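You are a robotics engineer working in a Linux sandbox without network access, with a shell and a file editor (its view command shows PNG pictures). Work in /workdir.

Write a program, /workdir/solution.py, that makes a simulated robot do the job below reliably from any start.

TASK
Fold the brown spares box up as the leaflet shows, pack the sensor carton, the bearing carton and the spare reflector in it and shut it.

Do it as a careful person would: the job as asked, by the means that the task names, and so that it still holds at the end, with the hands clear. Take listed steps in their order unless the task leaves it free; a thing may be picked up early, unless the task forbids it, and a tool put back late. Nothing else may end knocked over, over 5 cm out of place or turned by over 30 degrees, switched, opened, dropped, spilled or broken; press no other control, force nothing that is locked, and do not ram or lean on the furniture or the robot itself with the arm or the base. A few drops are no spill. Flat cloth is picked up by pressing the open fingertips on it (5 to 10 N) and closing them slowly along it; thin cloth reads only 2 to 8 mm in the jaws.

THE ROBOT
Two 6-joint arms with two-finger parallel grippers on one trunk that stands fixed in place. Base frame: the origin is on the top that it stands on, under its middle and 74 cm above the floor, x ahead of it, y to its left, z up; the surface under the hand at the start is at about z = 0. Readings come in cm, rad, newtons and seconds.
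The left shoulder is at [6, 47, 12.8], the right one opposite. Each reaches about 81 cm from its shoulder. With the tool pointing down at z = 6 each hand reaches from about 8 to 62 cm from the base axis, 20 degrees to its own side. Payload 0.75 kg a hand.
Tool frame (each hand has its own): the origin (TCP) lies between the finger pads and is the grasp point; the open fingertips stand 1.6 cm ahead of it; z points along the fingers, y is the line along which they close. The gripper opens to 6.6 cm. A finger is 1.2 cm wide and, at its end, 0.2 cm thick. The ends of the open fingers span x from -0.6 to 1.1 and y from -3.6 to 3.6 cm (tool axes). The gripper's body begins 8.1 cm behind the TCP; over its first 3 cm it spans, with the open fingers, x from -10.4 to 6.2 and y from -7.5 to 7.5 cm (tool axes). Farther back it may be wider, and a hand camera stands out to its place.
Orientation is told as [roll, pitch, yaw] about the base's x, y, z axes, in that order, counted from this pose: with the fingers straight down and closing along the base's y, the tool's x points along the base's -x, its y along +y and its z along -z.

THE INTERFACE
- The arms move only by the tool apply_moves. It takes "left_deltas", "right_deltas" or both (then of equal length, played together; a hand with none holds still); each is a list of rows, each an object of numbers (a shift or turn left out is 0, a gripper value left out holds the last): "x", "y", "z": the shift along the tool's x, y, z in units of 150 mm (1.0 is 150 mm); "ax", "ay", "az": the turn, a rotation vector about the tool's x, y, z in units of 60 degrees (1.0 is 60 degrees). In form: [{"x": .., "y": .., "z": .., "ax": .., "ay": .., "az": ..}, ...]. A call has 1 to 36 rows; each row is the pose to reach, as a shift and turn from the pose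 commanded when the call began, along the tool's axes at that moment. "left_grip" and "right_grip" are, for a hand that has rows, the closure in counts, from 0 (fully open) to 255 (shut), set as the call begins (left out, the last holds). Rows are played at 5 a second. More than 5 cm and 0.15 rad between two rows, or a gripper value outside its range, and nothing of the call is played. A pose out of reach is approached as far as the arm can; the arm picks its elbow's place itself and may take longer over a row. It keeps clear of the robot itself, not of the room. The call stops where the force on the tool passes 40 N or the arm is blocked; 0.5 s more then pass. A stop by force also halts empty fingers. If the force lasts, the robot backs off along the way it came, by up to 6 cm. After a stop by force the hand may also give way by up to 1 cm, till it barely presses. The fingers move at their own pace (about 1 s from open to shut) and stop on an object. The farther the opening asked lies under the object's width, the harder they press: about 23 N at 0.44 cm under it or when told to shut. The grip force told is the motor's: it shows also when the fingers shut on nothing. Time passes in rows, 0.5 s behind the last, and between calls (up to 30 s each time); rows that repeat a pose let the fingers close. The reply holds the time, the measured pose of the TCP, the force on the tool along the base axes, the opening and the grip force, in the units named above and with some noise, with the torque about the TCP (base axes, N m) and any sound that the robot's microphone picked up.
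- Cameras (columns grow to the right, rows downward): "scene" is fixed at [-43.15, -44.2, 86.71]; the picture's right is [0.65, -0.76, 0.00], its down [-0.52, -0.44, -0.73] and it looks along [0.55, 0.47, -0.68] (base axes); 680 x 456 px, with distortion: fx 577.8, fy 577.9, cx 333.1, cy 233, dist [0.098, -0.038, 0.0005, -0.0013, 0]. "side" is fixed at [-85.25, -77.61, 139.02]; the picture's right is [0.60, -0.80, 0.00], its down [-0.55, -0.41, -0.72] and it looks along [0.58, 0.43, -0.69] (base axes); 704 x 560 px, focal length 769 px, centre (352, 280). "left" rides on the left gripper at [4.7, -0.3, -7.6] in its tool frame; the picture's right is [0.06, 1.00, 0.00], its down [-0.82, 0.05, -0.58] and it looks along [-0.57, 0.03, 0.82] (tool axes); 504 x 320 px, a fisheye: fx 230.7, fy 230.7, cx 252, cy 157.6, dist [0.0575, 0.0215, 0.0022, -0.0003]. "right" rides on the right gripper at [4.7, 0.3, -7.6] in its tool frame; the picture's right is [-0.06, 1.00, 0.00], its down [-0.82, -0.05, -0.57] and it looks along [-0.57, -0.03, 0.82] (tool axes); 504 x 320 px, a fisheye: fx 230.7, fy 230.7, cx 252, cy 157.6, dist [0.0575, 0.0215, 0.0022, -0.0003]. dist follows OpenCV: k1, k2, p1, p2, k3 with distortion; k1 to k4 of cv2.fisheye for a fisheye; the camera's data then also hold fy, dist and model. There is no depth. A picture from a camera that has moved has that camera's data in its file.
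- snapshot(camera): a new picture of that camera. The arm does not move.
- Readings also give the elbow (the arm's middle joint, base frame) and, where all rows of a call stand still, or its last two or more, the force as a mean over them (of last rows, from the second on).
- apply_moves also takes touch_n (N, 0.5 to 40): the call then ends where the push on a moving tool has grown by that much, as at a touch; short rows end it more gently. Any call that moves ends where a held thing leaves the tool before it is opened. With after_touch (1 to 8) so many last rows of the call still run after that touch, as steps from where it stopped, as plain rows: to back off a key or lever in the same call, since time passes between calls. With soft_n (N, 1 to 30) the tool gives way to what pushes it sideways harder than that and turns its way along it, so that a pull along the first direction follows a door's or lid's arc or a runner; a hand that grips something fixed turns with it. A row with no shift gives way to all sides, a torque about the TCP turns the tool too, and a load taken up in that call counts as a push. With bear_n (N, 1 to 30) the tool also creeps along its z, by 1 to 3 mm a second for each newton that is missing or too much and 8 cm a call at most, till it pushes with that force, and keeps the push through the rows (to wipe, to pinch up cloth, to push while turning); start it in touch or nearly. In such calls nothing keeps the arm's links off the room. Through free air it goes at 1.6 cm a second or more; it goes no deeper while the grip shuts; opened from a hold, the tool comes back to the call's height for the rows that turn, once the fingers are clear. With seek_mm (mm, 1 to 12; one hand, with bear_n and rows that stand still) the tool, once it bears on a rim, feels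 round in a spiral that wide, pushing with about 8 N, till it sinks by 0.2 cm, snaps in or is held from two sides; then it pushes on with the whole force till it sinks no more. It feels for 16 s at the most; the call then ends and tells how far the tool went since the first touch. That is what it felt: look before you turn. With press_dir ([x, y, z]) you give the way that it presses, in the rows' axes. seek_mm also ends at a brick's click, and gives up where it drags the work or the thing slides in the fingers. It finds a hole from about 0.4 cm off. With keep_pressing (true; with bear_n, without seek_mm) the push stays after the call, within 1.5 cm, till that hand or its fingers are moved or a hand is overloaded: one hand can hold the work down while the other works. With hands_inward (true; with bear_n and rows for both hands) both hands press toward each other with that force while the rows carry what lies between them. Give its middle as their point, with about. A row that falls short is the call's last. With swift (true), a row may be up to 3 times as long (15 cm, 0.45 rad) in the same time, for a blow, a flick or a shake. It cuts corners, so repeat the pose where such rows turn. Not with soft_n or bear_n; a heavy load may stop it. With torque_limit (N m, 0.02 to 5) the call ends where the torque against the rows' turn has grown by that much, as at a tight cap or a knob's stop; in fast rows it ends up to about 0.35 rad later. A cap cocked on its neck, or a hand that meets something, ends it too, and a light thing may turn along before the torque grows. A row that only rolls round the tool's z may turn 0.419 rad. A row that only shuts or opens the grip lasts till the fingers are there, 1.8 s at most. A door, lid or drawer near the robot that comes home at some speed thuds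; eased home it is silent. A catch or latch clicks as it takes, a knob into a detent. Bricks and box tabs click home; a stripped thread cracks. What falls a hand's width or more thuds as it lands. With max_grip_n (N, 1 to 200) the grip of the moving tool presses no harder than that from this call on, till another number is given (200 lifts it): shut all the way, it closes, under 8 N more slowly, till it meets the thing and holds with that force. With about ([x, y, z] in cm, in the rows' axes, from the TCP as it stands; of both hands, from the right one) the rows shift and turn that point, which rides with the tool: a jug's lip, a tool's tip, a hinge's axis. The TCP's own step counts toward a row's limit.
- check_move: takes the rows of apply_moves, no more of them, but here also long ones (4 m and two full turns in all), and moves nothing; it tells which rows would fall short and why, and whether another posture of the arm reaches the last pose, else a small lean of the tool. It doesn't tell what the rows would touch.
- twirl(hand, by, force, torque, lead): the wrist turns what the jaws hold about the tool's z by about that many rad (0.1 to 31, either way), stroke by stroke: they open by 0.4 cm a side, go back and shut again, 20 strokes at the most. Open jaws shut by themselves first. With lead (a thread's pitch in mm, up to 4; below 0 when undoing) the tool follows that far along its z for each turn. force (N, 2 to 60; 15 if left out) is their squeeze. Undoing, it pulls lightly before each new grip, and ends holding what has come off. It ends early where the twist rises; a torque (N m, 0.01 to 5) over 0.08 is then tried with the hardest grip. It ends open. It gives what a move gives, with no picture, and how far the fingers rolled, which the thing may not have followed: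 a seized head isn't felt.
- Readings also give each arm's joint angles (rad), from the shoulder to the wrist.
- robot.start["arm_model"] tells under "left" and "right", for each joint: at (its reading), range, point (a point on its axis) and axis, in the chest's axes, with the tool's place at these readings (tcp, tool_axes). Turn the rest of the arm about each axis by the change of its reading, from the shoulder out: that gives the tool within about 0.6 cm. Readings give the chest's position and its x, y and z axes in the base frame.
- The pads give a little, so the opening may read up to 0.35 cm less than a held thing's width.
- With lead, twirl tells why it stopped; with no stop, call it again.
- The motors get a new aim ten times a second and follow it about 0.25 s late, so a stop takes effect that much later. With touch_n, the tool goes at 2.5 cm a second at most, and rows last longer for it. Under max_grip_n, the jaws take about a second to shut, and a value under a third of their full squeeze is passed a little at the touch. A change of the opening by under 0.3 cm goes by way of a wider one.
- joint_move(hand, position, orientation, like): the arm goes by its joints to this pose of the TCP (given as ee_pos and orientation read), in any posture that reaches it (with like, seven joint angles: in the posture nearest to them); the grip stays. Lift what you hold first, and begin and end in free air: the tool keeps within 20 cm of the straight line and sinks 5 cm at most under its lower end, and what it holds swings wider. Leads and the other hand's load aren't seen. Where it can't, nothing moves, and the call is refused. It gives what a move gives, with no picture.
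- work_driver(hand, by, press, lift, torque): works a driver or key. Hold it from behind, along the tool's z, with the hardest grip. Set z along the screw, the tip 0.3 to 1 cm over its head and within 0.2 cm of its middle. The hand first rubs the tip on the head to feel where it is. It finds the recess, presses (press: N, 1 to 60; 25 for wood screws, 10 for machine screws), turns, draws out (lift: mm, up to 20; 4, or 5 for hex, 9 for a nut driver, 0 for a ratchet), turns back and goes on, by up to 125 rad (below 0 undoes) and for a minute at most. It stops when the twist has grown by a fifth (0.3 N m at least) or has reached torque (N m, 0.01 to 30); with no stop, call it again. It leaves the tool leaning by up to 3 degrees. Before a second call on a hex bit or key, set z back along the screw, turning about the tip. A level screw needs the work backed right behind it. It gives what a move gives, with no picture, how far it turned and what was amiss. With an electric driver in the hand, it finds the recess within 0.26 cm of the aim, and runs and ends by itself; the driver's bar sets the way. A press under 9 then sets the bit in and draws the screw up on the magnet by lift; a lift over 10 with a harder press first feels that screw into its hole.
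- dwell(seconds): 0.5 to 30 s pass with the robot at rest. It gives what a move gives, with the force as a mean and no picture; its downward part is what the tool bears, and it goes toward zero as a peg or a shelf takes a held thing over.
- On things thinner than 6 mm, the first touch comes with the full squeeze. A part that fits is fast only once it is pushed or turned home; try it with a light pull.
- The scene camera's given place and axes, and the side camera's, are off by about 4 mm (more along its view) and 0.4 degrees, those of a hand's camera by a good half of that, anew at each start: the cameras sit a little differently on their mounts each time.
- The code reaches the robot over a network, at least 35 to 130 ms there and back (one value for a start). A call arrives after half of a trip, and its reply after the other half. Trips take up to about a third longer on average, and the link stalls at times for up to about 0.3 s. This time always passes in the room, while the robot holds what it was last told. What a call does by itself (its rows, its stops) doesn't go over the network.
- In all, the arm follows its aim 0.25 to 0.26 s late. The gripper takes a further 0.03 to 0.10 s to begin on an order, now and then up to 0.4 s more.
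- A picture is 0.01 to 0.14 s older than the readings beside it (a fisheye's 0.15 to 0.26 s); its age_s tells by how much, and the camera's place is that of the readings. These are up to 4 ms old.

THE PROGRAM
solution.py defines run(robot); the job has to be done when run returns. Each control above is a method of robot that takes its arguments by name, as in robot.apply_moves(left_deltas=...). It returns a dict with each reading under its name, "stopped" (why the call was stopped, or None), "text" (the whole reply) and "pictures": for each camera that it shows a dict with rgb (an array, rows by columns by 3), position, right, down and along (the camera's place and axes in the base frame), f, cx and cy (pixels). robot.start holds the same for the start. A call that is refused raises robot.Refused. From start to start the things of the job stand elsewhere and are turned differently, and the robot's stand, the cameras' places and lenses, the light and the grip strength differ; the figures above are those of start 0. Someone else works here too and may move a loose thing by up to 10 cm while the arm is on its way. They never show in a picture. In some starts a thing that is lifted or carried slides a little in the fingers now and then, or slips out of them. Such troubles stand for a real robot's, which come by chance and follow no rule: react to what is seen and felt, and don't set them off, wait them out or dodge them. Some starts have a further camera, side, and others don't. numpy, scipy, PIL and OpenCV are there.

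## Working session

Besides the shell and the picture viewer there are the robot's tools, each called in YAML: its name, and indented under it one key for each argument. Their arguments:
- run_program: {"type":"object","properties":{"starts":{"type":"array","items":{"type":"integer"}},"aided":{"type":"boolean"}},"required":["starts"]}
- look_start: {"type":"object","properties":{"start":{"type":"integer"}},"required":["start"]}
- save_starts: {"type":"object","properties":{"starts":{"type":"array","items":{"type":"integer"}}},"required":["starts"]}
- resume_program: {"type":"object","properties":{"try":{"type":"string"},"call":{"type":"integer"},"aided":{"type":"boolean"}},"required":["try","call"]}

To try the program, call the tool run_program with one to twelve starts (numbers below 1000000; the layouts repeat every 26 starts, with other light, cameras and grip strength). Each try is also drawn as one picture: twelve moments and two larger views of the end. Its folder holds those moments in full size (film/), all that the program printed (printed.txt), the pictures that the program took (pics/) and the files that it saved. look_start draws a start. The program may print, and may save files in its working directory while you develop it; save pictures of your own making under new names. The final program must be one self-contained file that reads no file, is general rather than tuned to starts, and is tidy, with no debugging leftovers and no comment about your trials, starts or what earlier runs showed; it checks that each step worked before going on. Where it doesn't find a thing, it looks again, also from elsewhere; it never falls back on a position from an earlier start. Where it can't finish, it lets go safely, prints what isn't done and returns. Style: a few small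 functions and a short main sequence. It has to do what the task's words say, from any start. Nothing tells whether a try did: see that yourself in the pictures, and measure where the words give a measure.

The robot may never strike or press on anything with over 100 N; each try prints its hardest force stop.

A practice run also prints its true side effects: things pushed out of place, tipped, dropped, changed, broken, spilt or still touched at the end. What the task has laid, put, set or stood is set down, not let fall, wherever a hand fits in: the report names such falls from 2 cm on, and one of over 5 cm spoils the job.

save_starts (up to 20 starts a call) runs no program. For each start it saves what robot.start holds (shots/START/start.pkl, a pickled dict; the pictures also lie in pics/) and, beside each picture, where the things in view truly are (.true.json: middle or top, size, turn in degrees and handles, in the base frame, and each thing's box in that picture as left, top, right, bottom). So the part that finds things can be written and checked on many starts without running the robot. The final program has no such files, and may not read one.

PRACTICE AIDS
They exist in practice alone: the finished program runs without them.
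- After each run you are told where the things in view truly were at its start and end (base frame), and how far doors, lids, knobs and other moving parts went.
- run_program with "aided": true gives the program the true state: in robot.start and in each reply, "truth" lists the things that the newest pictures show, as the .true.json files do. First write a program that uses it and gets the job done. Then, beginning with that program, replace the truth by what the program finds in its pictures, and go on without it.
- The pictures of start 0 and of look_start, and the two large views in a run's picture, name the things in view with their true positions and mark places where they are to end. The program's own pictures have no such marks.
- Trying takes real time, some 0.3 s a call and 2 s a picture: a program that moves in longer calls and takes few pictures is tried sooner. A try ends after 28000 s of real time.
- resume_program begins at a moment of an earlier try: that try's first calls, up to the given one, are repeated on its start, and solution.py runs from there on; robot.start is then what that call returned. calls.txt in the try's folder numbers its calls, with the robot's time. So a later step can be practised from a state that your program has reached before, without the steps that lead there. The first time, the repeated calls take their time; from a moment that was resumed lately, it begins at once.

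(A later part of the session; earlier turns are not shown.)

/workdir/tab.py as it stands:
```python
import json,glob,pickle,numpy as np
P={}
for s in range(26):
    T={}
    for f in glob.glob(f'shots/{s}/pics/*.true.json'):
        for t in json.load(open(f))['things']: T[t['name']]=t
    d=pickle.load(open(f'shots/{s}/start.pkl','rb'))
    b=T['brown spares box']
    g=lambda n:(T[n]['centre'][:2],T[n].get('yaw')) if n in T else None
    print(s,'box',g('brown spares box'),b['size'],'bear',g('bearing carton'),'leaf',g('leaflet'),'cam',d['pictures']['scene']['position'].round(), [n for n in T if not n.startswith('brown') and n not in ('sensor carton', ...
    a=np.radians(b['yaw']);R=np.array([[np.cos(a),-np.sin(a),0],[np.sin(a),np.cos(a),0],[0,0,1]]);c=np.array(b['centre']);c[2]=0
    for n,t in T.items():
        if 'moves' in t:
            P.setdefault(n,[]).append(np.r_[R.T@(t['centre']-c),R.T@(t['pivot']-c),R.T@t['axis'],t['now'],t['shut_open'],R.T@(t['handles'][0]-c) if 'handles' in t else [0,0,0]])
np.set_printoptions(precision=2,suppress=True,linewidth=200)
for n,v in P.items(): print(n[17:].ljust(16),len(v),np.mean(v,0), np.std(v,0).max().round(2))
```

```bash
cd /workdir && for f in e17 e21 e22 e23 e24 e25 e26 e29 mk dry; do echo "#### $f"; cat dev/$f.py; done; cat lg lg2
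```

```text
#### e17
def front(b):
    b.see(); T = b.T; u = lambda a: np.array([0, cosd(a), sind(a)]); H = np.array([0, 8.15, .15]); K = np.array([0, 7.6, 5.0]); hp = [0, -3.8, .4]; RH = rx(28) @ rz(90)
    def P(p, t, w, F=(0, 0, 0)): return T(p, rx(-t), [0, -w / 2, 0], F)
    def log(tag): b.log('left', f'{tag} {b.L.opening}', [0, -b.L.opening / 2, 0])
    hold(b, 'right', hp[:2], RH)
    b.go(left=[P([0, 24, 16], 25, 0)], lg=255); b.snap('left'); b.go(left=[P([0, 19.3, 7], 28, 0), P([0, 17.5, 2.6], 28, 0)])
    for A in ((18, 28, 38, 48), (58, 68, 77, 85)):
        b.go(left=[P(H + 8.6 * u(a), 28, 0, 2 * u(a + 90) - 1 * cosd(a) * u(a)) for a in A], step=.8); log(A[-1])
    b.go(left=[P(H + 8.8 * u(88), 24, w, -2 * Y) for w in (0, 1.5, 3, 4.5, 6, 6)], lg=counts(6)); log('open')
    for A, t in (((100, 115, 130), 24), ((145, 160, 175), 20)):
        b.go(left=[P(K + 3.5 * u(a), t, 6, 5 * u(a + 90) - Y) for a in A], step=.5); log(A[-1])
    b.go(right=[T([0, -5, 9], RH), T([0, -15, 15], rx(10) @ rz(90))]); log('alone'); b.snap('right')
    b.go(left=[P(K + 3.5 * u(175), 6, 6, 5 * u(265) - Y)]); log('up')
    for A in ((190, 205), (218, 230), (240, 250)):
        W = [.9 - 3.3 * cosd(a) for a in A]
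        b.go(left=[P(K + 3.3 * u(a), 3, w, -5 * Z) for a, w in zip(A, W)], step=.4, lg=counts(W[-1])); log(A[-1])
    b.snap('left')
    b.go(left=[P([0, 8.3 - w, 1.5], 2, w, -3 * Z) for w in (1.6, 1.2, 1.1, 1.1)], lg=255); log('shut'); wait(b, 3); log('shut')
    b.go(left=[T([0, 7.8, 1.7], rx(-2))] * 3 + [T([0, 7.8, 9], rx(-10))], lg=counts(4)); log('rest'); b.snap('left')
def main(robot):
    b = Ex(robot); T = b.T
    carry(b, [17, -13], 0); front(b); b.snap('scene')
#### e21
def front(b):
    b.see(); T = b.T; u = lambda a: np.array([0, cosd(a), sind(a)]); H = np.array([0, 8.15, .15]); K = np.array([0, 7.6, 5.0]); hp = [0, -3.8, .4]; RH = rx(28) @ rz(90)
    def P(p, t, w, F=(0, 0, 0)): return T(p, rx(-t), [0, -w / 2, 0], F)
    def log(tag): b.log('left', f'{tag} {b.L.opening}', [0, -b.L.opening / 2, 0])
    hold(b, 'right', hp[:2], RH)
    b.go(left=[P([0, 24, 16], 25, 0)], lg=255); b.go(left=[P([0, 19.3, 7], 28, 0), P([0, 17.5, 2.6], 28, 0)])
    for A in ((18, 28, 38, 48), (58, 68, 77, 85)):
        b.go(left=[P(H + 8.6 * u(a), 28, 0, 2 * u(a + 90) - 1 * cosd(a) * u(a)) for a in A], step=.8); log(A[-1])
    b.go(left=[P(H + 8.2 * u(88), 24, w, -2 * Y) for w in (0, 1.5, 3, 4.5, 6, 6)], lg=counts(6)); log('open')
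    for A, t in (((100, 115, 130), 24), ((145, 160, 175), 20)):
        b.go(left=[P(K + 2.8 * u(a), t, 6, 5 * u(a + 90) - Y) for a in A], step=.5); log(A[-1])
    b.go(right=[T([0, -5, 9], RH), T([0, -15, 15], rx(10) @ rz(90))]); log('alone')
    b.go(left=[P(K + 2.8 * u(175), 6, 6, 5 * u(265) - Y)]); log('up')
    for A in ((190, 205), (218, 230), (240, 250)):
        W = [.9 - 2.8 * cosd(a) for a in A]
        b.go(left=[P(K + 2.8 * u(a), 3, w, -5 * Z) for a, w in zip(A, W)], step=.4, lg=counts(W[-1])); log(A[-1])
    b.go(left=[P([0, 8.3 - w, 1.8], 2, w, -3 * Z) for w in (1.6, 1.2, 1.1, 1.1)], lg=255); log('shut'); wait(b, 6); log('shut')
    b.go(left=[T([0, 7.8, 1.7], rx(-2))] * 3, lg=counts(2)); log('rest')
def main(robot):
    b = Ex(robot); T = b.T
    overfold(b, 1, 'S+'); overfold(b, -1, 'S-')
    hold(b, 'left', [-6.5, 16.5], rx(-30), 10)
    for sx, sy, name in ((1, 1, 'FE+'), (1, -1, 'BE+'), (-1, -1, 'BE-')): ear(b, sx, sy, name)
    b.go(left=[T([-6.5, 18, 6], rx(-30))]); hold(b, 'left', [7, 16.5], rx(-30), 10); ear(b, -1, 1, 'FE-', keep=True)
    b.go(left=[T([7, 18, 6], rx(-30)), T([0, 45, 20], rx(-10))])
    g = np.array([-5.15, 7.8, 2.6])
    b.go(right=tip_about(b, g, np.eye(3), 8.15, np.linspace(0, -45, 10), 5)); wait(b, 8); b.log('right', b.R.opening)
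    b.go(right=tip_about(b, g, np.eye(3), 8.15, np.linspace(-40, 0, 9), 3))
    b.go(right=[T(g, rz(0))] * 3 + [T(g + 7 * Z, rz(0)), T([0, 0, 10], rz(90))], rg=counts(3)); b.log('right', 'rest')
    carry(b, [17, -13], 0); front(b); b.snap('scene')
#### e22
def main(robot):
    b = Ex(robot); T = b.T; u = lambda a: np.array([0, cosd(a), sind(a)]); H = np.array([0, 8.15, .15]); K = np.array([0, 8.1, 4.95]); RH = rx(28) @ rz(90)
    def P(p, t, w, F=(0, 0, 0)): return T(p, rx(-t), [0, -w / 2, 0], F)
    def log(tag, s=-1): b.log('left', f'{tag} {b.L.opening}', [0, s * b.L.opening / 2, 0])
    W = 2.3
    b.go(left=[P(H + 8.7 * u(88), 28, w, -2 * Y) for w in (0, 1.2, W, W)], lg=counts(W)); log('open')
    for A in ((100, 115, 130), (142, 154)):
        b.go(left=[P(K + 4 * u(a), 28, W, 5 * u(a + 90) - Y) for a in A], step=.5); log(A[-1])
    for a, N in ((158, 10), (168, 13), (180, 16)):
        b.go(left=[P(K + 1.7 * u(a) + .15 * Z, 28, -W, -N * Z - 2 * Y)] * 3, step=.5); log(a, 1)
    b.go(right=[T([0, -5, 9], RH), T([0, -15, 15], rx(10) @ rz(90))]); wait(b, 5); log('alone', 1); b.snap('left')
    b.go(left=[P(K + 1.7 * u(180) + .15 * Z, 2, -W, -15 * Z - Y)]); log('up', 1)
    K = np.array([0, 7.45, 4.95])
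    b.go(left=[P(K + 3.3 * u(180), 2, W, -6 * Z)]); log('ease')
    b.go(left=[P(K + 3.3 * u(180), 2, w, -6 * Z) for w in (3.4, 4.6, 4.6)], lg=counts(4.6)); log('wide')
    for A in ((190, 205), (218, 230), (240, 250)):
        W = [1. - 3.3 * cosd(a) for a in A]
        b.go(left=[P(K + 3.3 * u(a), 2, w, -5 * Z) for a, w in zip(A, W)], step=.4, lg=counts(W[-1])); log(A[-1])
    b.go(left=[P([0, 8.3 - w, 1.6], 2, w, -3 * Z) for w in (1.6, 1.2, 1.1, 1.1)], lg=255); log('shut'); wait(b, 6); log('shut')
    b.go(left=[T([0, 7.8, 1.7], rx(-2))] * 3, lg=counts(2)); log('rest')
#### e23
def main(robot):
    b = Ex(robot); T = b.T; u = lambda a: np.array([0, cosd(a), sind(a)]); H = np.array([0, 8.15, .15]); K = np.array([0, 8.1, 4.95]); RH = rx(28) @ rz(90)
    def P(p, t, w, F=(0, 0, 0)): return T(p, rx(-t), [0, -w / 2, 0], F)
    def log(tag, s=-1): b.log('left', f'{tag} {b.L.opening}', [0, s * b.L.opening / 2, 0])
    W = 2.3
    b.go(left=[P(K + 3.9 * u(164), 2, W, -5 * Z - Y)], step=.3); log('ease')
    b.go(left=[P(K + 3.9 * u(164), 2, w, -5 * Z - Y) for w in (3.4, 4.4, 5.2, 5.2)], lg=counts(5.2)); log('wide')
    K = np.array([0, 7.45, 4.95])
    for A in ((175, 190), (200, 210), (220, 230), (240, 250)):
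        W = [1.1 - 3.3 * cosd(a) + (a < 195) * .6 for a in A]
        b.go(left=[P(K + 3.3 * u(a), 4, w, -5 * Z) for a, w in zip(A, W)], step=.4, lg=counts(W[-1])); log(A[-1])
    b.go(left=[P([0, 8.3 - w, 1.6], 2, w, -3 * Z) for w in (1.6, 1.2, 1.1, 1.1)], lg=255); log('shut'); wait(b, 6); log('shut')
    b.go(left=[T([0, 7.8, 1.7], rx(-2))] * 3, lg=counts(2)); log('rest')
#### e24
def main(robot):
    b = Ex(robot); T = b.T
    def log(tag): b.log('left', f'{tag} {b.L.opening} g{b.last["left_grasp_force"]}', [0, -b.L.opening / 2, 0]); LOG([l for l in b.last['text'].split('\n') if not l.startswith(('time_s', 'left', 'right', 'chest'))])
    for k in range(4): wait(b, 3); log('shut')
    b.go(left=[T([0, 8, 1.5], rx(-2), F=-12 * Z)] * 5); log('down')
    b.go(left=[T([0, 8, 1.7], rx(-2))] * 3, lg=counts(2)); log('rest')
    b.go(left=[T([0, 8, 1.7], rx(-2))] * 3, lg=counts(3)); log('rest'); b.snap('left')
#### e25
def main(robot):
    b = Ex(robot); T = b.T
    def log(tag): b.log('left', f'{tag}')
    LOG([k for k in b.last]); LOG(b.last['text'][-300:])
    b.go(left=[T([0, 8, 7], rx(-2))]); b.go(left=[T([0, 7.7, 7], rx(-10) @ rz(-90))], lg=255)
    for N in (3, 8, 14):
        b.go(left=[T([0, 7.6, 5.1], rx(-10) @ rz(-90), F=-N * Z)] * 5, step=.4); log(N)
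    wait(b, 8); log('held')
    b.go(left=[T([0, 8, 9], rx(-10) @ rz(-90)), T([0, 45, 20], rx(-10))]); log('rest'); b.see()
    g = np.array([0, 7.8, 2.2]); R = rz(0)
    b.go(right=[T([0, 0, 12], rz(90)), T(g + 6 * Z, R), T(g, R)], rg=counts(4)); b.go(right=[T(g, R)] * 6, rg=255); b.log('right', b.R.opening); b.snap('right'); b.snap('scene')
#### e26
def lidsee(b):
    t = [t for t in b.last['truth'] if t['name'] == 'brown spares box lid']
    if t: b.see(); b.c = np.r_[t[0]['centre'][:2], 0] + b.B @ [0, 20.6, 0]
def main(robot):
    b = Ex(robot); T = b.T; g = np.array([0, 7.8, 2.2]); R = rz(0)
    b.c, b.B = np.array([17., -2, 0]), rz(0); b.go(right=[T(g, R)], step=1); b.log('right', 'carried')
    for A in ((5, 10, 20, 30), (40, 50, 60), (70, 80, 88, 94)): b.go(right=tip_about(b, g, R, -8.15, A, 4)); b.log('right', A[-1])
    wait(b, 8); b.log('right', 'held'); b.snap('scene')
    b.go(right=tip_about(b, g, R, -8.15, (80, 65, 52), 1)); p, Q, _ = b.R.goal()
    b.go(right=[(p, Q)] * 3 + [(p - 6 * Q[:, 2], Q)], rg=counts(4)); b.log('right', 'rest')
    b.go(right=[T([0, -20, 16], rz(90))]); b.snap('right'); see = lambda: lidsee(b); see(); LOG(b.c)
    flap(b, [8.25, -22], 0, 1, 3.92, 'W+', see=see, top=40)
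    flap(b, [-8.25, -22], 180, -1, 3.92, 'W-', see=see, top=40)
    flap(b, [0, -28.25], -90, 1, 4, 'FL', see=see, top=48); b.snap('scene')
#### e29
def main(robot):
    b = Ex(robot); T = b.T
    lidsee(b); overfold(b, [8.25, -22], 0, 1, end=2.45)
    lidsee(b); overfold(b, [-8.25, -22], 180, -1, end=2.45)
    if b.last['truth'][0]['tilt'] > 20: upright(b, [20, -5])
    b.see(); close(b)
#### mk
import sys,pickle
res=None
if len(sys.argv)>2:
    f=open(f'/workdir/runs/{sys.argv[2]}/dat.pkl','rb')
    while True:
        try: d=pickle.load(f)
        except EOFError: break
        if d[0]<=int(sys.argv[3]): res=pickle.dumps((int(sys.argv[3]),)+tuple(d[1:]))
open('/workdir/solution.py','w').write(f'RESUME={res!r}\n'+''.join(open(f'/workdir/dev/{n}.py').read() for n in ['ctl']+sys.argv[1].split(',')))
#### dry
"""kinematic dry run of solution.py: python dev/dry.py x y yaw"""
import sys, numpy as np, os
os.chdir('/tmp'); G = {}; exec(open('/workdir/solution.py').read(), G); globals().update({k: G[k] for k in ('Rot', 'DOWN', 'SH', 'fk', 'ik', 'TIP')})
bx, by, yaw = map(float, sys.argv[1:4])
def grid(x, y, z): return np.array([[a, b, c] for a in np.linspace(*x, 4) for b in np.linspace(*y, 7) for c in np.linspace(*z, 3)])
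BODY = np.r_[grid((-2.5, 2.5), (-7.5, 7.5), (-11.5, -9.3)), grid((-12.5, -8), (-3, 3), (-16, -12)), grid((2, 6.2), (-2.2, 2.2), (-12, -8.5)), grid((-3, 3), (-3, 3), (-22, -12))]
bots = []; init = G['Bot'].__init__
def patched(s, r): init(s, r); bots.append(s)
G['Bot'].__init__ = patched
class R:
    Refused = Exception; n = 0; op = {'left': 6.61, 'right': 6.61}
    def rep(s):
        d = dict(text='', stopped=None, truth=[dict(name='brown spares box', centre=[bx, by, .2], yaw=yaw - 180, tilt=0)] + [dict(name='brown spares box ' + k, centre=[bx, float(os.environ.get('LY', by)) - 20.6, .2], now=float(os.environ.get('A', 20))) for k in SH])
        for h, p in (('left', [33.76, 46.98, 24.28]), ('right', [39.48, -46.89, 20.22])):
            Q = DOWN
            if bots: a = bots[0].arm[h]; p, Q = fk(h, a.q - a.off)
            d.update({h + '_ee_pos': p, h + '_orientation': Rot.from_matrix(Q @ DOWN).as_euler('xyz'), h + '_force': [0, 0, 0], h + '_grasp_force': 9, h + '_opening': s.op[h]})
        return d
    def apply_moves(s, **k):
        s.n += 1
        for h in s.op:
            if h + '_grip' in k: s.op[h] = 6.61 * (1 - k[h + '_grip'] / 255) if k[h + '_grip'] < 255 else float(os.environ.get('W', 5))
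        P = {h: a.goal()[0] + BODY @ a.goal()[1].T for h, a in bots[0].arm.items()}
        gap = np.linalg.norm(P['left'][:, None] - P['right'], axis=2).min(); w = []
        if gap < 3: w.append(f'gap {gap:.1f}')
        for h, a in bots[0].arm.items():
            if P[h][:, 2].min() < 1.2: w.append(f'{h} low {P[h][:, 2].min():.1f}')
            if (P[h][:, 0] - P[h][:, 2] * .5).max() > 31 and a.goal()[0][1] < 20: w.append(f'{h} leaflet {(P[h][:, 0] - P[h][:, 2] * .5).max():.1f}')
            if np.hypot(*P[h][:, :2].T).min() < 5: w.append(f'{h} pole {np.hypot(*P[h][:, :2].T).min():.1f}')
            if a.q[4] < .3: w.append(f'{h} q4 {a.q[4]:.2f}')
        if w: print(s.n, *w)
        return s.rep()
    def dwell(s, **k): s.n += 1; return s.rep()
    def snapshot(s, camera): s.n += 1; return dict(pictures={camera: None})
r = R(); r.start = r.rep(); G['run'](r); print('calls', r.n, [l for l in open('/tmp/log.txt') if 'LIMIT' in l])
#!/bin/bash
D=${1:-$(ls -d /workdir/runs/* | tail -1)}; head -c ${2:-5000} $D/log.txt | cut -c1-220
#!/bin/bash
/workdir/lg "$1" 12000 | sed -E 's/S[+-]=8[89] ?//g; s/BE[+-]=8[789] ?//g; s/FW=90 //; s/WT=(79|80) //; s/IW=100 //'
```

```bash
cd /workdir && cat dev/cam.py dev/trk0.py dev/mont.py; python3 tab.py | head -40
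```

```text
import numpy as np, cv2, json, glob, pickle
def project(c, P):
    P = np.asarray(P, float) - c['position']
    x, y, z = P @ np.array(c['right']), P @ np.array(c['down']), P @ np.array(c['along'])
    d = c.get('dist')
    if c.get('model') == 'fisheye':
        r = np.hypot(x, y) + 1e-9; t = np.arctan2(r, z); t2 = t * t
        k = t * (1 + t2 * (d[0] + t2 * (d[1] + t2 * (d[2] + t2 * d[3])))) / r
        u, v = x * k, y * k
    else:
        u, v = x / z, y / z
        if d is not None:
            r2 = u * u + v * v; k = 1 + r2 * (d[0] + r2 * (d[1] + r2 * d[4]))
            u, v = u * k + 2 * d[2] * u * v + d[3] * (r2 + 2 * u * u), v * k + d[2] * (r2 + 2 * v * v) + 2 * d[3] * u * v
    return np.stack([c['cx'] + c['f'] * u, c['cy'] + c.get('fy', c['f']) * v], -1)
def truth(s):
    T = {}
    for f in glob.glob(f'/workdir/shots/{s}/pics/*.true.json'):
        for t in json.load(open(f))['things']: T[t['name']] = t
    return T
def start(s): return pickle.load(open(f'/workdir/shots/{s}/start.pkl', 'rb'))
import sys; sys.path.insert(0,'/workdir/dev')
from cam import *
from scipy.optimize import least_squares
exec(open('/workdir/dev/lib0.py').read()); exec(open('/workdir/dev/kin.py').read())
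HALF=[(0,18.35),(3.1,18.35),(3.3,18.6),(6.3,18.6),(6.5,18.35),(8.15,18.35),(8.4,13.65),None,(8.95,13.8),(12.2,13.8),(13.3,11.8),(13.3,7.8),None,(13.45,7.8),(13.45,-7.8),None,(13.3,-7.8),(13.3,-11.3),(12.2,-13.2),(8.95,-13.2),None,(8.3,-13.45),(9.3,-13.85),(10.3,-14.9),(11.3,-16.4),(12.17,-18),(12.17,-26.1),(8.25,-27.65),None,(7.7,-28.3),(6.5,-32.25),(0,-32.25)]
def outline(step=0.5):
    P,N=[],[]
    for a,b in zip(HALF[:-1],HALF[1:]):
        if a is None or b is None: continue
        a,b=np.array(a),np.array(b);L=np.linalg.norm(b-a);n=int((L-0.4)/step)
        for k in range(n):
            p=a+(b-a)*(0.2+(L-.4)*(k+.5)/n)/L; d=(b-a)/L
            for s in (1,-1): P.append([s*p[0],p[1],0.3]); N.append([-s*d[1],d[0],0])
    return np.array(P),np.array(N)
def sample(img,uv):
    uv=uv.astype(np.float32); return cv2.remap(img,uv[...,0],uv[...,1],cv2.INTER_LINEAR,borderValue=0)
def moved(c,x,about):
    R=Rot.from_rotvec(x[3:]).as_matrix(); d=dict(c)
    d['position']=about+x[:3]+R@(c['position']-about)
    for k in ('right','down','along'): d[k]=R@c[k]
    return d
def edges(c,img,P,N,rng):
    uv=project(c,P); T=np.cross(N,[0,0,1.]); t=project(c,P+.1*T)-uv; n=np.c_[t[:,1],-t[:,0]]; n/=np.linalg.norm(n,axis=1)[:,None]
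    n*=np.sign(((project(c,P+.1*N)-uv)*n).sum(1))[:,None]
    s=np.arange(-rng-4,rng+4.1,.5); pr=sample(img,uv[:,None]+s[None,:,None]*n[:,None])
    f=(pr[...,0]-pr[...,1])/(pr.sum(2)+30); g=(pr[...,0]-pr[...,2])/(pr.sum(2)+30)
    sc=(f[:,4:-12]-f[:,12:-4])*((f[:,:-16]>0.0)&(g[:,:-16]>0.04)&(f[:,16:]<-0.025))
    k=sc.argmax(1); i=np.arange(len(k)); ok=sc[i,k]>0.03
    w=pr[i[:,None],k[:,None]+np.arange(17)]; d=w[:,0]-w[:,-1]
    a=((w-w[:,-1:])*d[:,None]).sum(2)/((d*d).sum(1)[:,None]+1e-6)
    fw=f[i[:,None],k[:,None]+np.arange(17)]; a=(fw-fw[:,-1:])/(fw[:,:1]-fw[:,-1:]+1e-9)
    off=s[k]+(a.clip(0,1).sum(1)-.5)*.5
    return ok,uv+off[:,None]*n,n
def fit(c,o,B,about,x=None):
    P,N=outline(); P=o+P@B.T; N=N@B.T; P[((c['position']-P)*N).sum(1)>0,2]=0.0
    img=c['rgb'].astype(np.float32); x=np.zeros(6) if x is None else x
    for rng in (35,15,6,3):
        ok,m,n=edges(moved(c,x,about),img,P,N,rng)
        f=lambda x:np.r_[((project(moved(c,x,about),P[ok])-m[ok])*n[ok]).sum(1),x[:3]*.5,x[3:]*5]
        r=least_squares(f,x,loss='cauchy',f_scale=max(.6,rng/6)); x=r.x
    C=np.linalg.inv(r.jac.T@r.jac)
    return x,ok.sum(),np.median(np.abs(r.fun)),np.sqrt(np.diag(C))
import sys
from PIL import Image, ImageDraw
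def mont(out, files, cols, w):
    ims=[Image.open(f).convert('RGB') for f in files]
    h=max(int(i.height*w/i.width) for i in ims)
    W=Image.new('RGB',(w*cols,h*((len(ims)+cols-1)//cols)))
    for k,(i,f) in enumerate(zip(ims,files)):
        j=i.resize((w,int(i.height*w/i.width)),Image.LANCZOS); ImageDraw.Draw(j).text((3,3),f.split('/')[-1],fill=(255,255,0))
        W.paste(j,(k%cols*w,k//cols*h))
    W.save(out)
if __name__=='__main__':
    mont(sys.argv[1],sys.argv[4:],int(sys.argv[2]),int(sys.argv[3]))
0 box ([19.5, -9.6], -175.0) [17.3, 16.3, 0.3] bear ([8.3, 25.0], -14.0) leaf ([48.7, -5.2], -106.0) cam [-43. -44.  87.] []
1 box ([10.5, -16.2], 169.0) [17.3, 16.3, 0.3] bear ([5.8, 22.7], 2.0) leaf ([43.3, -7.2], -98.0) cam [-40.  65.  74.] []
2 box ([19.4, -12.6], -166.0) [17.3, 16.3, 0.3] bear ([16.7, 21.6], 100.0) leaf ([47.3, -12.2], -83.0) cam [-20.  53.  75.] []
3 box ([12.8, -22.0], 171.0) [17.3, 16.3, 0.3] bear ([14.1, 24.0], 176.0) leaf ([48.3, -19.1], -86.0) cam [-33.   3. 143.] []
4 box ([13.9, -18.1], -169.0) [17.3, 16.3, 0.3] bear ([34.0, 13.0], 110.0) leaf ([49.0, -21.3], -89.0) cam [-28.  39.  71.] []
5 box ([20.8, -12.3], -170.0) [17.3, 16.3, 0.3] bear ([9.6, 23.6], 178.0) leaf ([47.1, -11.3], -79.0) cam [-48.  68. 112.] []
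6 box ([11.3, -23.0], -144.0) [17.3, 16.3, 0.3] bear ([26.0, 12.3], 109.0) leaf ([50.0, -22.7], -80.0) cam [-26.  49.  62.] []
7 box ([7.3, -16.9], 167.0) [17.3, 16.3, 0.3] bear ([17.8, 14.9], -80.0) leaf ([47.4, -14.0], -100.0) cam [-21.  40.  78.] []
8 box ([11.3, -17.6], 148.0) [17.3, 16.3, 0.3] bear ([19.6, 15.7], -84.0) leaf ([46.9, -22.7], -96.0) cam [-20.  39.  81.] []
9 box ([17.3, -22.3], -175.0) [17.3, 16.3, 0.3] bear ([26.7, 12.4], -91.0) leaf ([48.7, -24.8], -94.0) cam [-36.  44. 107.] []
10 box ([13.4, -18.6], -155.0) [17.3, 16.3, 0.3] bear ([20.9, 21.1], 179.0) leaf ([48.2, -16.0], -74.0) cam [-37.  37.  78.] []
11 box ([13.7, -15.3], 174.0) [17.3, 16.3, 0.3] bear ([22.6, 15.2], 113.0) leaf ([48.0, -24.8], -106.0) cam [-6. 44. 79.] []
12 box ([12.9, -14.2], -179.0) [17.3, 16.3, 0.3] bear ([13.8, 21.1], -78.0) leaf ([44.0, -13.6], -81.0) cam [-30.  38.  98.] []
13 box ([7.9, -15.1], -178.0) [17.3, 16.3, 0.3] bear ([24.5, 16.0], 109.0) leaf ([48.2, -26.8], -74.0) cam [-26.  21.  90.] []
14 box ([12.0, -19.4], 166.0) [17.3, 16.3, 0.3] bear ([25.7, 13.6], -87.0) leaf ([49.9, -19.0], -93.0) cam [-5. 37. 82.] []
15 box ([15.8, -18.7], -177.0) [17.3, 16.3, 0.3] bear ([12.0, 21.0], 1.0) leaf ([48.2, -18.6], -82.0) cam [-29.  36.  97.] []
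16 box ([15.7, 1.9], 179.0) [17.3, 16.3, 0.3] bear ([33.6, 28.8], 78.0) leaf ([48.7, -7.1], -79.0) cam [-23.  51.  76.] []
17 box ([10.3, -19.7], 172.0) [17.3, 16.3, 0.3] bear ([17.0, 14.9], 93.0) leaf ([47.4, -16.3], -103.0) cam [-14.  58.  66.] []
18 box ([17.6, -16.5], 154.0) [17.3, 16.3, 0.3] bear ([27.4, 16.6], -81.0) leaf ([47.0, -27.9], -92.0) cam [-20.  49.  66.] []
19 box ([17.9, -19.7], 142.0) [17.3, 16.3, 0.3] bear ([15.2, 16.5], 8.0) leaf ([48.2, -20.0], -88.0) cam [-38.  75. 146.] []
20 box ([15.2, -18.1], -174.0) [17.3, 16.3, 0.3] bear ([14.7, 14.7], -96.0) leaf ([49.0, -14.8], -94.0) cam [-34.  44.  68.] []
21 box ([16.1, -13.6], -178.0) [17.3, 16.3, 0.3] bear ([17.8, 22.4], 81.0) leaf ([49.9, -12.4], -94.0) cam [-21.  63.  61.] []
22 box ([16.8, -16.8], 151.0) [17.3, 16.3, 0.3] bear ([20.7, 18.3], -177.0) leaf ([48.0, -8.1], -93.0) cam [-21.  48.  74.] []
23 box ([18.3, -20.4], 145.0) [17.3, 16.3, 0.3] bear ([12.8, 23.4], -178.0) leaf ([49.4, -24.5], -89.0) cam [-32.  57.  65.] []
24 box ([16.3, -11.5], 178.0) [17.3, 16.3, 0.3] bear ([13.2, 25.7], 88.0) leaf ([49.7, -12.0], -94.0) cam [-28.  56.  87.] []
25 box ([22.7, -13.7], 179.0) [17.3, 16.3, 0.3] bear ([15.9, 16.3], -88.0) leaf ([48.3, -22.6], -100.0) cam [-22.  46.  77.] []
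lid flap         4 [ 0.03 30.21  0.2   0.02 28.24  0.2   1.    0.    0.    0.   90.    0.    0.01 31.43  0.2 ] 0.19
left lid wing    17 [-10.06  20.9    0.2   -8.22  20.62   0.2   -0.     1.     0.     0.    90.     0.   -11.42  22.03   0.2 ] 0.13
lid              5 [ 0.02 20.59  0.2  -0.   12.94  0.2   1.    0.    0.    0.   90.    0.    0.    0.    0.  ] 0.1
left back ear    25 [-11.03  10.52   0.2  -11.11   7.81   0.2    1.    -0.     0.     0.    90.     0.   -10.07  12.56   0.2 ] 0.09
right lid wing   3 [10.1  20.88  0.2   8.27 20.58  0.2  -0.   -1.    0.    0.   90.    0.   11.49 21.98  0.2 ] 0.11
back wall        20 [-0.   10.57  0.2   0.01  8.15  0.2   1.    0.    0.    0.   90.    0.    0.    0.    0.  ] 0.06
left side        26 [-11.05  -0.02   0.2   -8.64  -0.01   0.2   -0.     1.     0.     0.    90.     0.     0.     0.     0.  ] 0.07
left front ear   22 [-11.04 -10.76   0.2  -11.12  -7.83   0.2   -1.    -0.     0.     0.    90.     0.   -10.06 -13.02   0.2 ] 0.09
front wall       22 [  0.02 -10.58   0.2    0.01  -8.15   0.2   -1.    -0.     0.     0.    90.     0.     0.     0.     0.  ] 0.07
wall top         22 [  0.01 -13.31   0.2    0.02 -12.95   0.2   -1.    -0.     0.     0.    90.     0.     0.     0.     0.  ] 0.08
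inner wall       21 [  0.01 -16.01   0.2    0.01 -13.64   0.2   -1.    -0.     0.     0.    90.     0.     0.01 -17.58   0.2 ] 0.11
right front ear  10 [ 11.06 -10.74   0.2   11.16  -7.8    0.2   -1.    -0.     0.     0.    90.     0.    10.64 -13.04   0.2 ] 0.08
right side       4 [11.08 -0.    0.2   8.65  0.02  0.2   0.   -1.    0.    0.   90.    0.    0.    0.    0.  ] 0.04
right back ear   1 [11.08 10.43  0.2  11.2   7.67  0.2   1.   -0.    0.    0.   90.    0.   10.72 12.43  0.2 ] 0.0
```

View /workdir/start0/pics/000_scene.png

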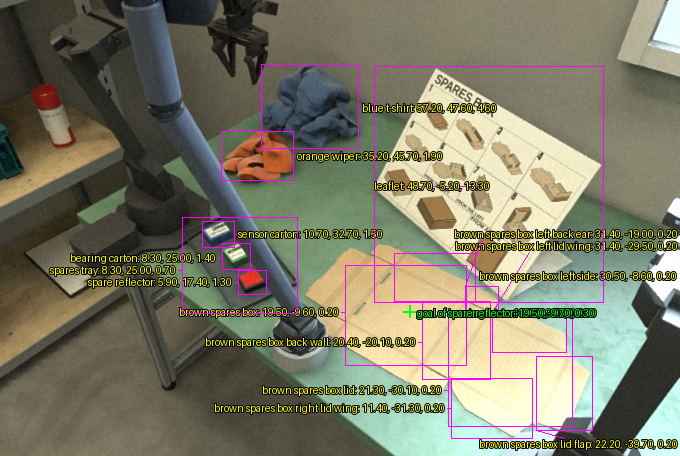

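```bash
cd /workdir && ls shots/1/pics && python3 dev/mont.py pics/m_scene.png 5 400 $(for s in $(seq 1 25); do echo shots/$s/pics/*scene.png; done) && ls runs | tail -30 && ls runs/005_start0/pics runs/052_start0/pics runs/031_start0/pics runs/034_start0/pics
```

```text
000_left.json
000_left.png
000_left.true.json
000_right.json
000_right.png
000_right.true.json
000_scene.json
000_scene.png
000_scene.true.json
000_side.json
000_side.png
000_side.true.json
023_start0
024_start0
025_start0
026_start0
027_start0
028_start0
029_start0
030_start0
031_start0
032_start0
033_start0
034_start0
035_start0
036_start0
037_start0
038_start0
039_start0
040_start0
041_start0
042_start0
043_start0
044_start0
045_start0
046_start0
047_start0
048_start0
049_start0
050_start0
051_start0
052_start0
runs/005_start0/pics:
000_left.json
000_left.png
000_right.json
000_right.png
000_scene.json
000_scene.png
000_side.json
000_side.png
004_right.json
004_right.png
011_right.json
011_right.png
013_right.json
013_right.png
020_right.json
020_right.png
023_right.json
023_right.png
030_right.json
030_right.png
032_right.json
032_right.png
039_right.json
039_right.png
042_right.json
042_right.png
049_right.json
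049_right.png
057_right.json
057_right.png
066_right.json
066_right.png
075_right.json
075_right.png
083_right.json
083_right.png
092_right.json
092_right.png
101_right.json
101_right.png
109_right.json
109_right.png
117_right.json
117_right.png
125_right.json
125_right.png
129_left.json
129_left.png
136_left.json
136_left.png
138_left.json
138_left.png
145_left.json
145_left.png
147_left.json
147_left.png
154_left.json
154_left.png
156_left.json
156_left.png
163_left.json
163_left.png
165_left.json
165_left.png
172_left.json
172_left.png
180_left.json
180_left.png
188_left.json
188_left.png
196_left.json
196_left.png
204_left.json
204_left.png
211_left.json
211_left.png
219_left.json
219_left.png
227_left.json
227_left.png
234_left.json
234_left.png
242_left.json
242_left.png

runs/031_start0/pics:
139_right.json
139_right.png
187_left.json
187_left.png
193_left.json
193_left.png
200_left.json
200_left.png
205_left.json
205_left.png
206_scene.json
206_scene.png

runs/034_start0/pics:
148_left.json
148_left.png
157_right.json
157_right.png
162_left.json
162_left.png
167_left.json
167_left.png
168_scene.json
168_scene.png

runs/052_start0/pics:
357_scene.json
357_scene.png
358_left.json
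358_left.png
362_scene.json
362_scene.png
```

View /workdir/pics/m_scene.png

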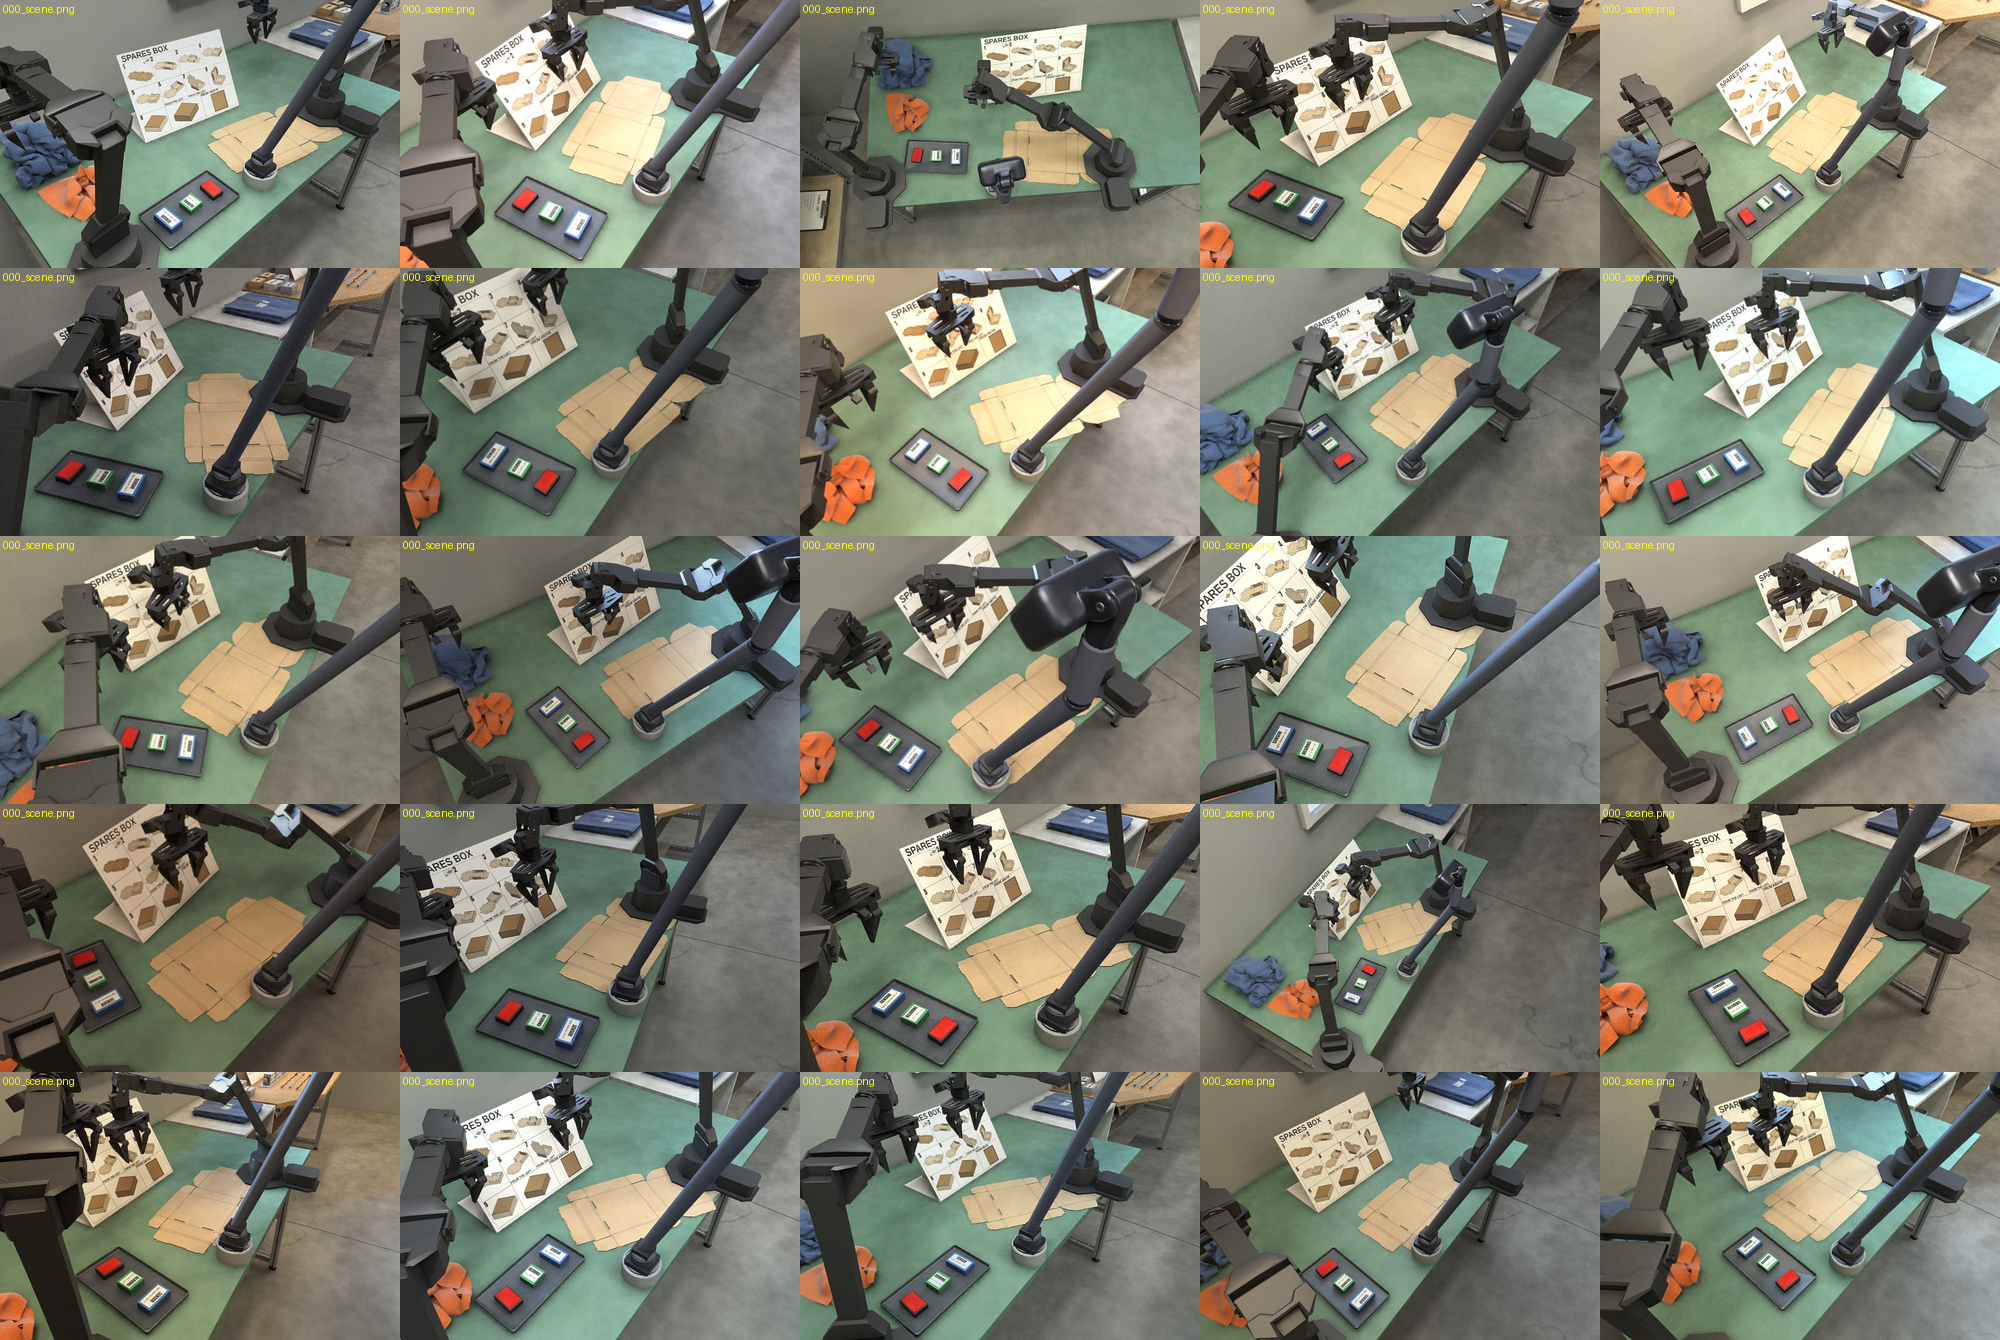

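```bash
cd /workdir && python3 dev/mont.py pics/m_hand.png 4 504 runs/005_start0/pics/{004,020,049,083}_right.png runs/005_start24/pics/*_right.png 2>/dev/null; python3 dev/mont.py pics/m_hand.png 4 504 runs/005_start0/pics/{004,020,049,083}_right.png runs/005_start0/pics/{129,172}_left.png runs/031_start0/pics/139_right.png runs/031_start0/pics/187_left.png runs/034_start0/pics/148_left.png runs/034_start0/pics/157_right.png $(ls runs/046_start0/pics/*right.png | head -1) runs/052_start0/pics/358_left.png; cat dev/an5.py dev/an6.py dev/an7.py | head -90; cat dev/kin.py
```

```text
from trk0 import *
for s in (0,24):
  D,Pc,T=pickle.load(open(f'/workdir/runs/005_start{s}/cal.pkl','rb')); o,B=boxpose({'truth':T})
  for i,(h,(p,R),q,c,qc) in enumerate(Pc):
    x,n,e,sd=fit(c,o,B,p)
    d=[d for d in D if np.allclose(d[4],q)][0]
    if sd[:3].max()<.25 and n>60 and (h=='right' or s==24):
        dq=ik(h,p+x[:3],Rot.from_rotvec(x[3:]).as_matrix()@R)-ik(h,p,R)
        print(s,h[0],' '.join(f"{'-+'[int(a>0)]}:{1000*b:4.0f}" for a,b in zip(q-d[3],dq)),' q',q.round(1))
from trk0 import *
np.set_printoptions(precision=3)
def lever(q):
    A = Rz(q[0]); F = A @ Ry(q[1] + q[2]); G=F@Rz(q[3]); R = G @ Ry(q[4]) @ Rz(q[5])
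    up=UPPER*(A@Ry(q[1]+BEND))[:,2]; fo=FORE*F[:,2]; g=np.array([0,0,-1.])
    ax=[A[:,2],A[:,1],A[:,1],F[:,2],G[:,1],R[:,2]]
    return np.array([[np.cross(v,g)@a for v in (up*(j<2),fo*(j<3),R[:,2],R[:,0])] for j,a in enumerate(ax)])
rows=[]
for i,s in enumerate((0,24)):
  D,P,T=pickle.load(open(f'/workdir/runs/005_start{s}/cal.pkl','rb'))
  for d in D:
    if d[1]==0: continue
    g=np.zeros(4); g[2*i+(d[0]=='left')]=1
    m=ik(d[0],*d[5])
    rows.append((g,lever(d[2]),np.sign(d[2]-d[3]),1000*(m-d[2])))
for j in range(6):
    X=np.array([np.r_[r[0],r[1][j],r[2][j],r[2][j]*r[1][j]] for r in rows]); y=np.array([r[3][j] for r in rows])
    c=np.linalg.lstsq(X,y,rcond=1e-6)[0]; print(j,c[:4],c[4:8],c[8:], 'res',(X@c-y).std().round(2))
print()
Ds=[(2*i+(d[0]=='left'),np.array(start(s)[d[0]+'_ee_pos']),d) for i,s in enumerate((0,24)) for d in pickle.load(open(f'/workdir/runs/005_start{s}/cal.pkl','rb'))[0] if d[1]]
Lv=np.array([lever(d[2]) for _,_,d in Ds]); Sg=np.array([np.sign(d[2]-d[3]) for _,_,d in Ds]); M=np.array([ik(d[0],*d[5]) for _,_,d in Ds])
def res(x,pr=0):
    E=x[:24].reshape(4,6); Q=[]
    for g,p0,d in Ds:
        p,R=fk(d[0],d[2]); Re=Rot.from_rotvec(E[g,3:]/100).as_matrix(); Q.append(ik(d[0],p0+E[g,:3]+Re@(p-p0),Re@R))
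    tau=Lv@np.r_[1/30,x[24]/30,x[25],x[26]]
    r=1000*(M-np.array(Q))-(tau*x[27:33]-Sg*(x[33:39]+x[39:45]*np.abs(tau)))
    if pr: print(E,x[24:27],x[27:].reshape(3,6),r.std(0),sep='\n')
    return np.r_[r.ravel(),x*.05]
res(least_squares(res,np.r_[np.zeros(24),.7,.3,0,np.ones(18)],loss='soft_l1',f_scale=3).x,1)
from trk0 import *
np.set_printoptions(precision=3)
exec(open('an6.py').read().split('rows=[]')[0].split('precision=3)')[1])
G=[]
for si,s in enumerate((0,24)):
  D,Pc,T=pickle.load(open(f'/workdir/runs/005_start{s}/cal.pkl','rb')); o,B=boxpose({'truth':T})
  for i,(h,(p,R),q,c,qc) in enumerate(Pc):
    x,n,e,sd=fit(c,o,B,p)
    d=[d for d in D if np.allclose(d[4],q)][0]
    if sd[:3].max()<.3 and n>60 and d[1] and np.abs(x[:3]).max()<1.6:
        G.append((2*si+(h=='left'),h,ik(h,p,R),np.sign(q-d[3]),p+x[:3],Rot.from_rotvec(x[3:]).as_matrix()@R))
def res(x,pr=0):
    r=[]
    for g,h,q,sg,p,R in G:
        X=x[12*g:12*g+12]; tau=lever(q)@[1/30,.95/30,.21,-.03]
        play=np.clip(tau*x[54:60]-sg,-1,1)
        P,Q=fk(h,q+(X[:6]+x[48:54]*play+x[60:66]*tau)/1000); P=P+Q@X[6:9]; Q=Q@Rot.from_rotvec(X[9:12]/1000).as_matrix()
        r.append(np.r_[P-p,Rot.from_matrix(Q@R.T).as_rotvec()*25])
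    r=np.array(r)
    if pr: print(x[:48].reshape(4,12),x[48:].reshape(3,6),r.std(0),len(r),sep='\n')
    return np.r_[r.ravel()/.12,x[:48]/np.tile([25]*6+[.15]*3+[4]*3,4),(x[48:54]-6)/6,(x[54:60]-[0,10,10,40,40,20])/20,x[60:66]/10]
res(least_squares(res,np.r_[np.zeros(48),[6]*6,0,10,10,40,40,20,np.zeros(6)],loss='soft_l1',max_nfev=30).x,1)
SHOULDER = {'left': np.array([6.0, 47.0, 12.8]), 'right': np.array([6.0, -47.0, 12.8])}
UPPER, BEND, FORE, HAND = np.hypot(6, 30), np.arctan2(6, 30), 30.0, 19.97
def Rz(a): c, s = np.cos(a), np.sin(a); return np.array([[c, -s, 0], [s, c, 0], [0, 0, 1.0]])
def Ry(a): c, s = np.cos(a), np.sin(a); return np.array([[c, 0, s], [0, 1.0, 0], [-s, 0, c]])
def fk(h, q):
    A = Rz(q[0]); F = A @ Ry(q[1] + q[2]); R = F @ Rz(q[3]) @ Ry(q[4]) @ Rz(q[5])
    return SHOULDER[h] + UPPER * (A @ Ry(q[1] + BEND))[:, 2] + FORE * F[:, 2] + HAND * R[:, 2], R
def ik(h, p, R):
    w = p - HAND * R[:, 2] - SHOULDER[h]; r = np.hypot(w[0], w[1]); d = np.linalg.norm(w)
    if d > UPPER + FORE - 0.05: return None
    e = np.arccos(np.clip((d * d - UPPER ** 2 - FORE ** 2) / (2 * UPPER * FORE), -1, 1))
    q0 = np.arctan2(w[1], w[0]); q1 = np.arctan2(r, w[2]) - np.arctan2(FORE * np.sin(e), UPPER + FORE * np.cos(e)) - BEND; q2 = e + BEND
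    M = (Rz(q0) @ Ry(q1 + q2)).T @ R
    return np.array([q0, q1, q2, np.arctan2(M[1, 2], M[0, 2]), np.arccos(np.clip(M[2, 2], -1, 1)), np.arctan2(M[2, 1], -M[2, 0])])
def joints(rep, h):
    q = np.delete(np.array(rep[h + '_joint angles'], float), 2)
    return q * [-1, 1, 1, -1, 1, -1] if h == 'left' else q
SH = {'left side': 'S+', 'right side': 'S-', 'left front ear': 'FE+', 'right front ear': 'FE-', 'left back ear': 'BE+', 'right back ear': 'BE-', 'front wall': 'FW', 'wall top': 'WT', 'inner wall': 'IW', 'back wall': 'BW', 'lid': 'LID', 'left lid wing': 'W+', 'right lid wing': 'W-', 'lid flap': 'FL'}
def state(rep):
    T = {t['name']: t for t in rep.get('truth', [])}; b = T.get('brown spares box')
    s = '' if b is None else f"box {b['centre']} {(b['yaw'] + 360) % 360 - 180:.0f} tilt {b['tilt']} "
    s += ' '.join(f"{v}={T['brown spares box ' + k]['now']:.0f}" for k, v in SH.items() if 'brown spares box ' + k in T and abs(T['brown spares box ' + k]['now']) > 0)
    return s + ''.join(f' [{k}: {v}]' for k, v in rep.items() if 'sound' in k or 'heard' in k or 'micro' in k)
def boxpose(rep):
    b = [t for t in rep['truth'] if t['name'] == 'brown spares box'][0]
    return np.array([b['centre'][0], b['centre'][1], 0]), rz(b['yaw'] + 180)ls: cannot access 'runs/046_start0/pics/*right.png': No such file or directory
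```

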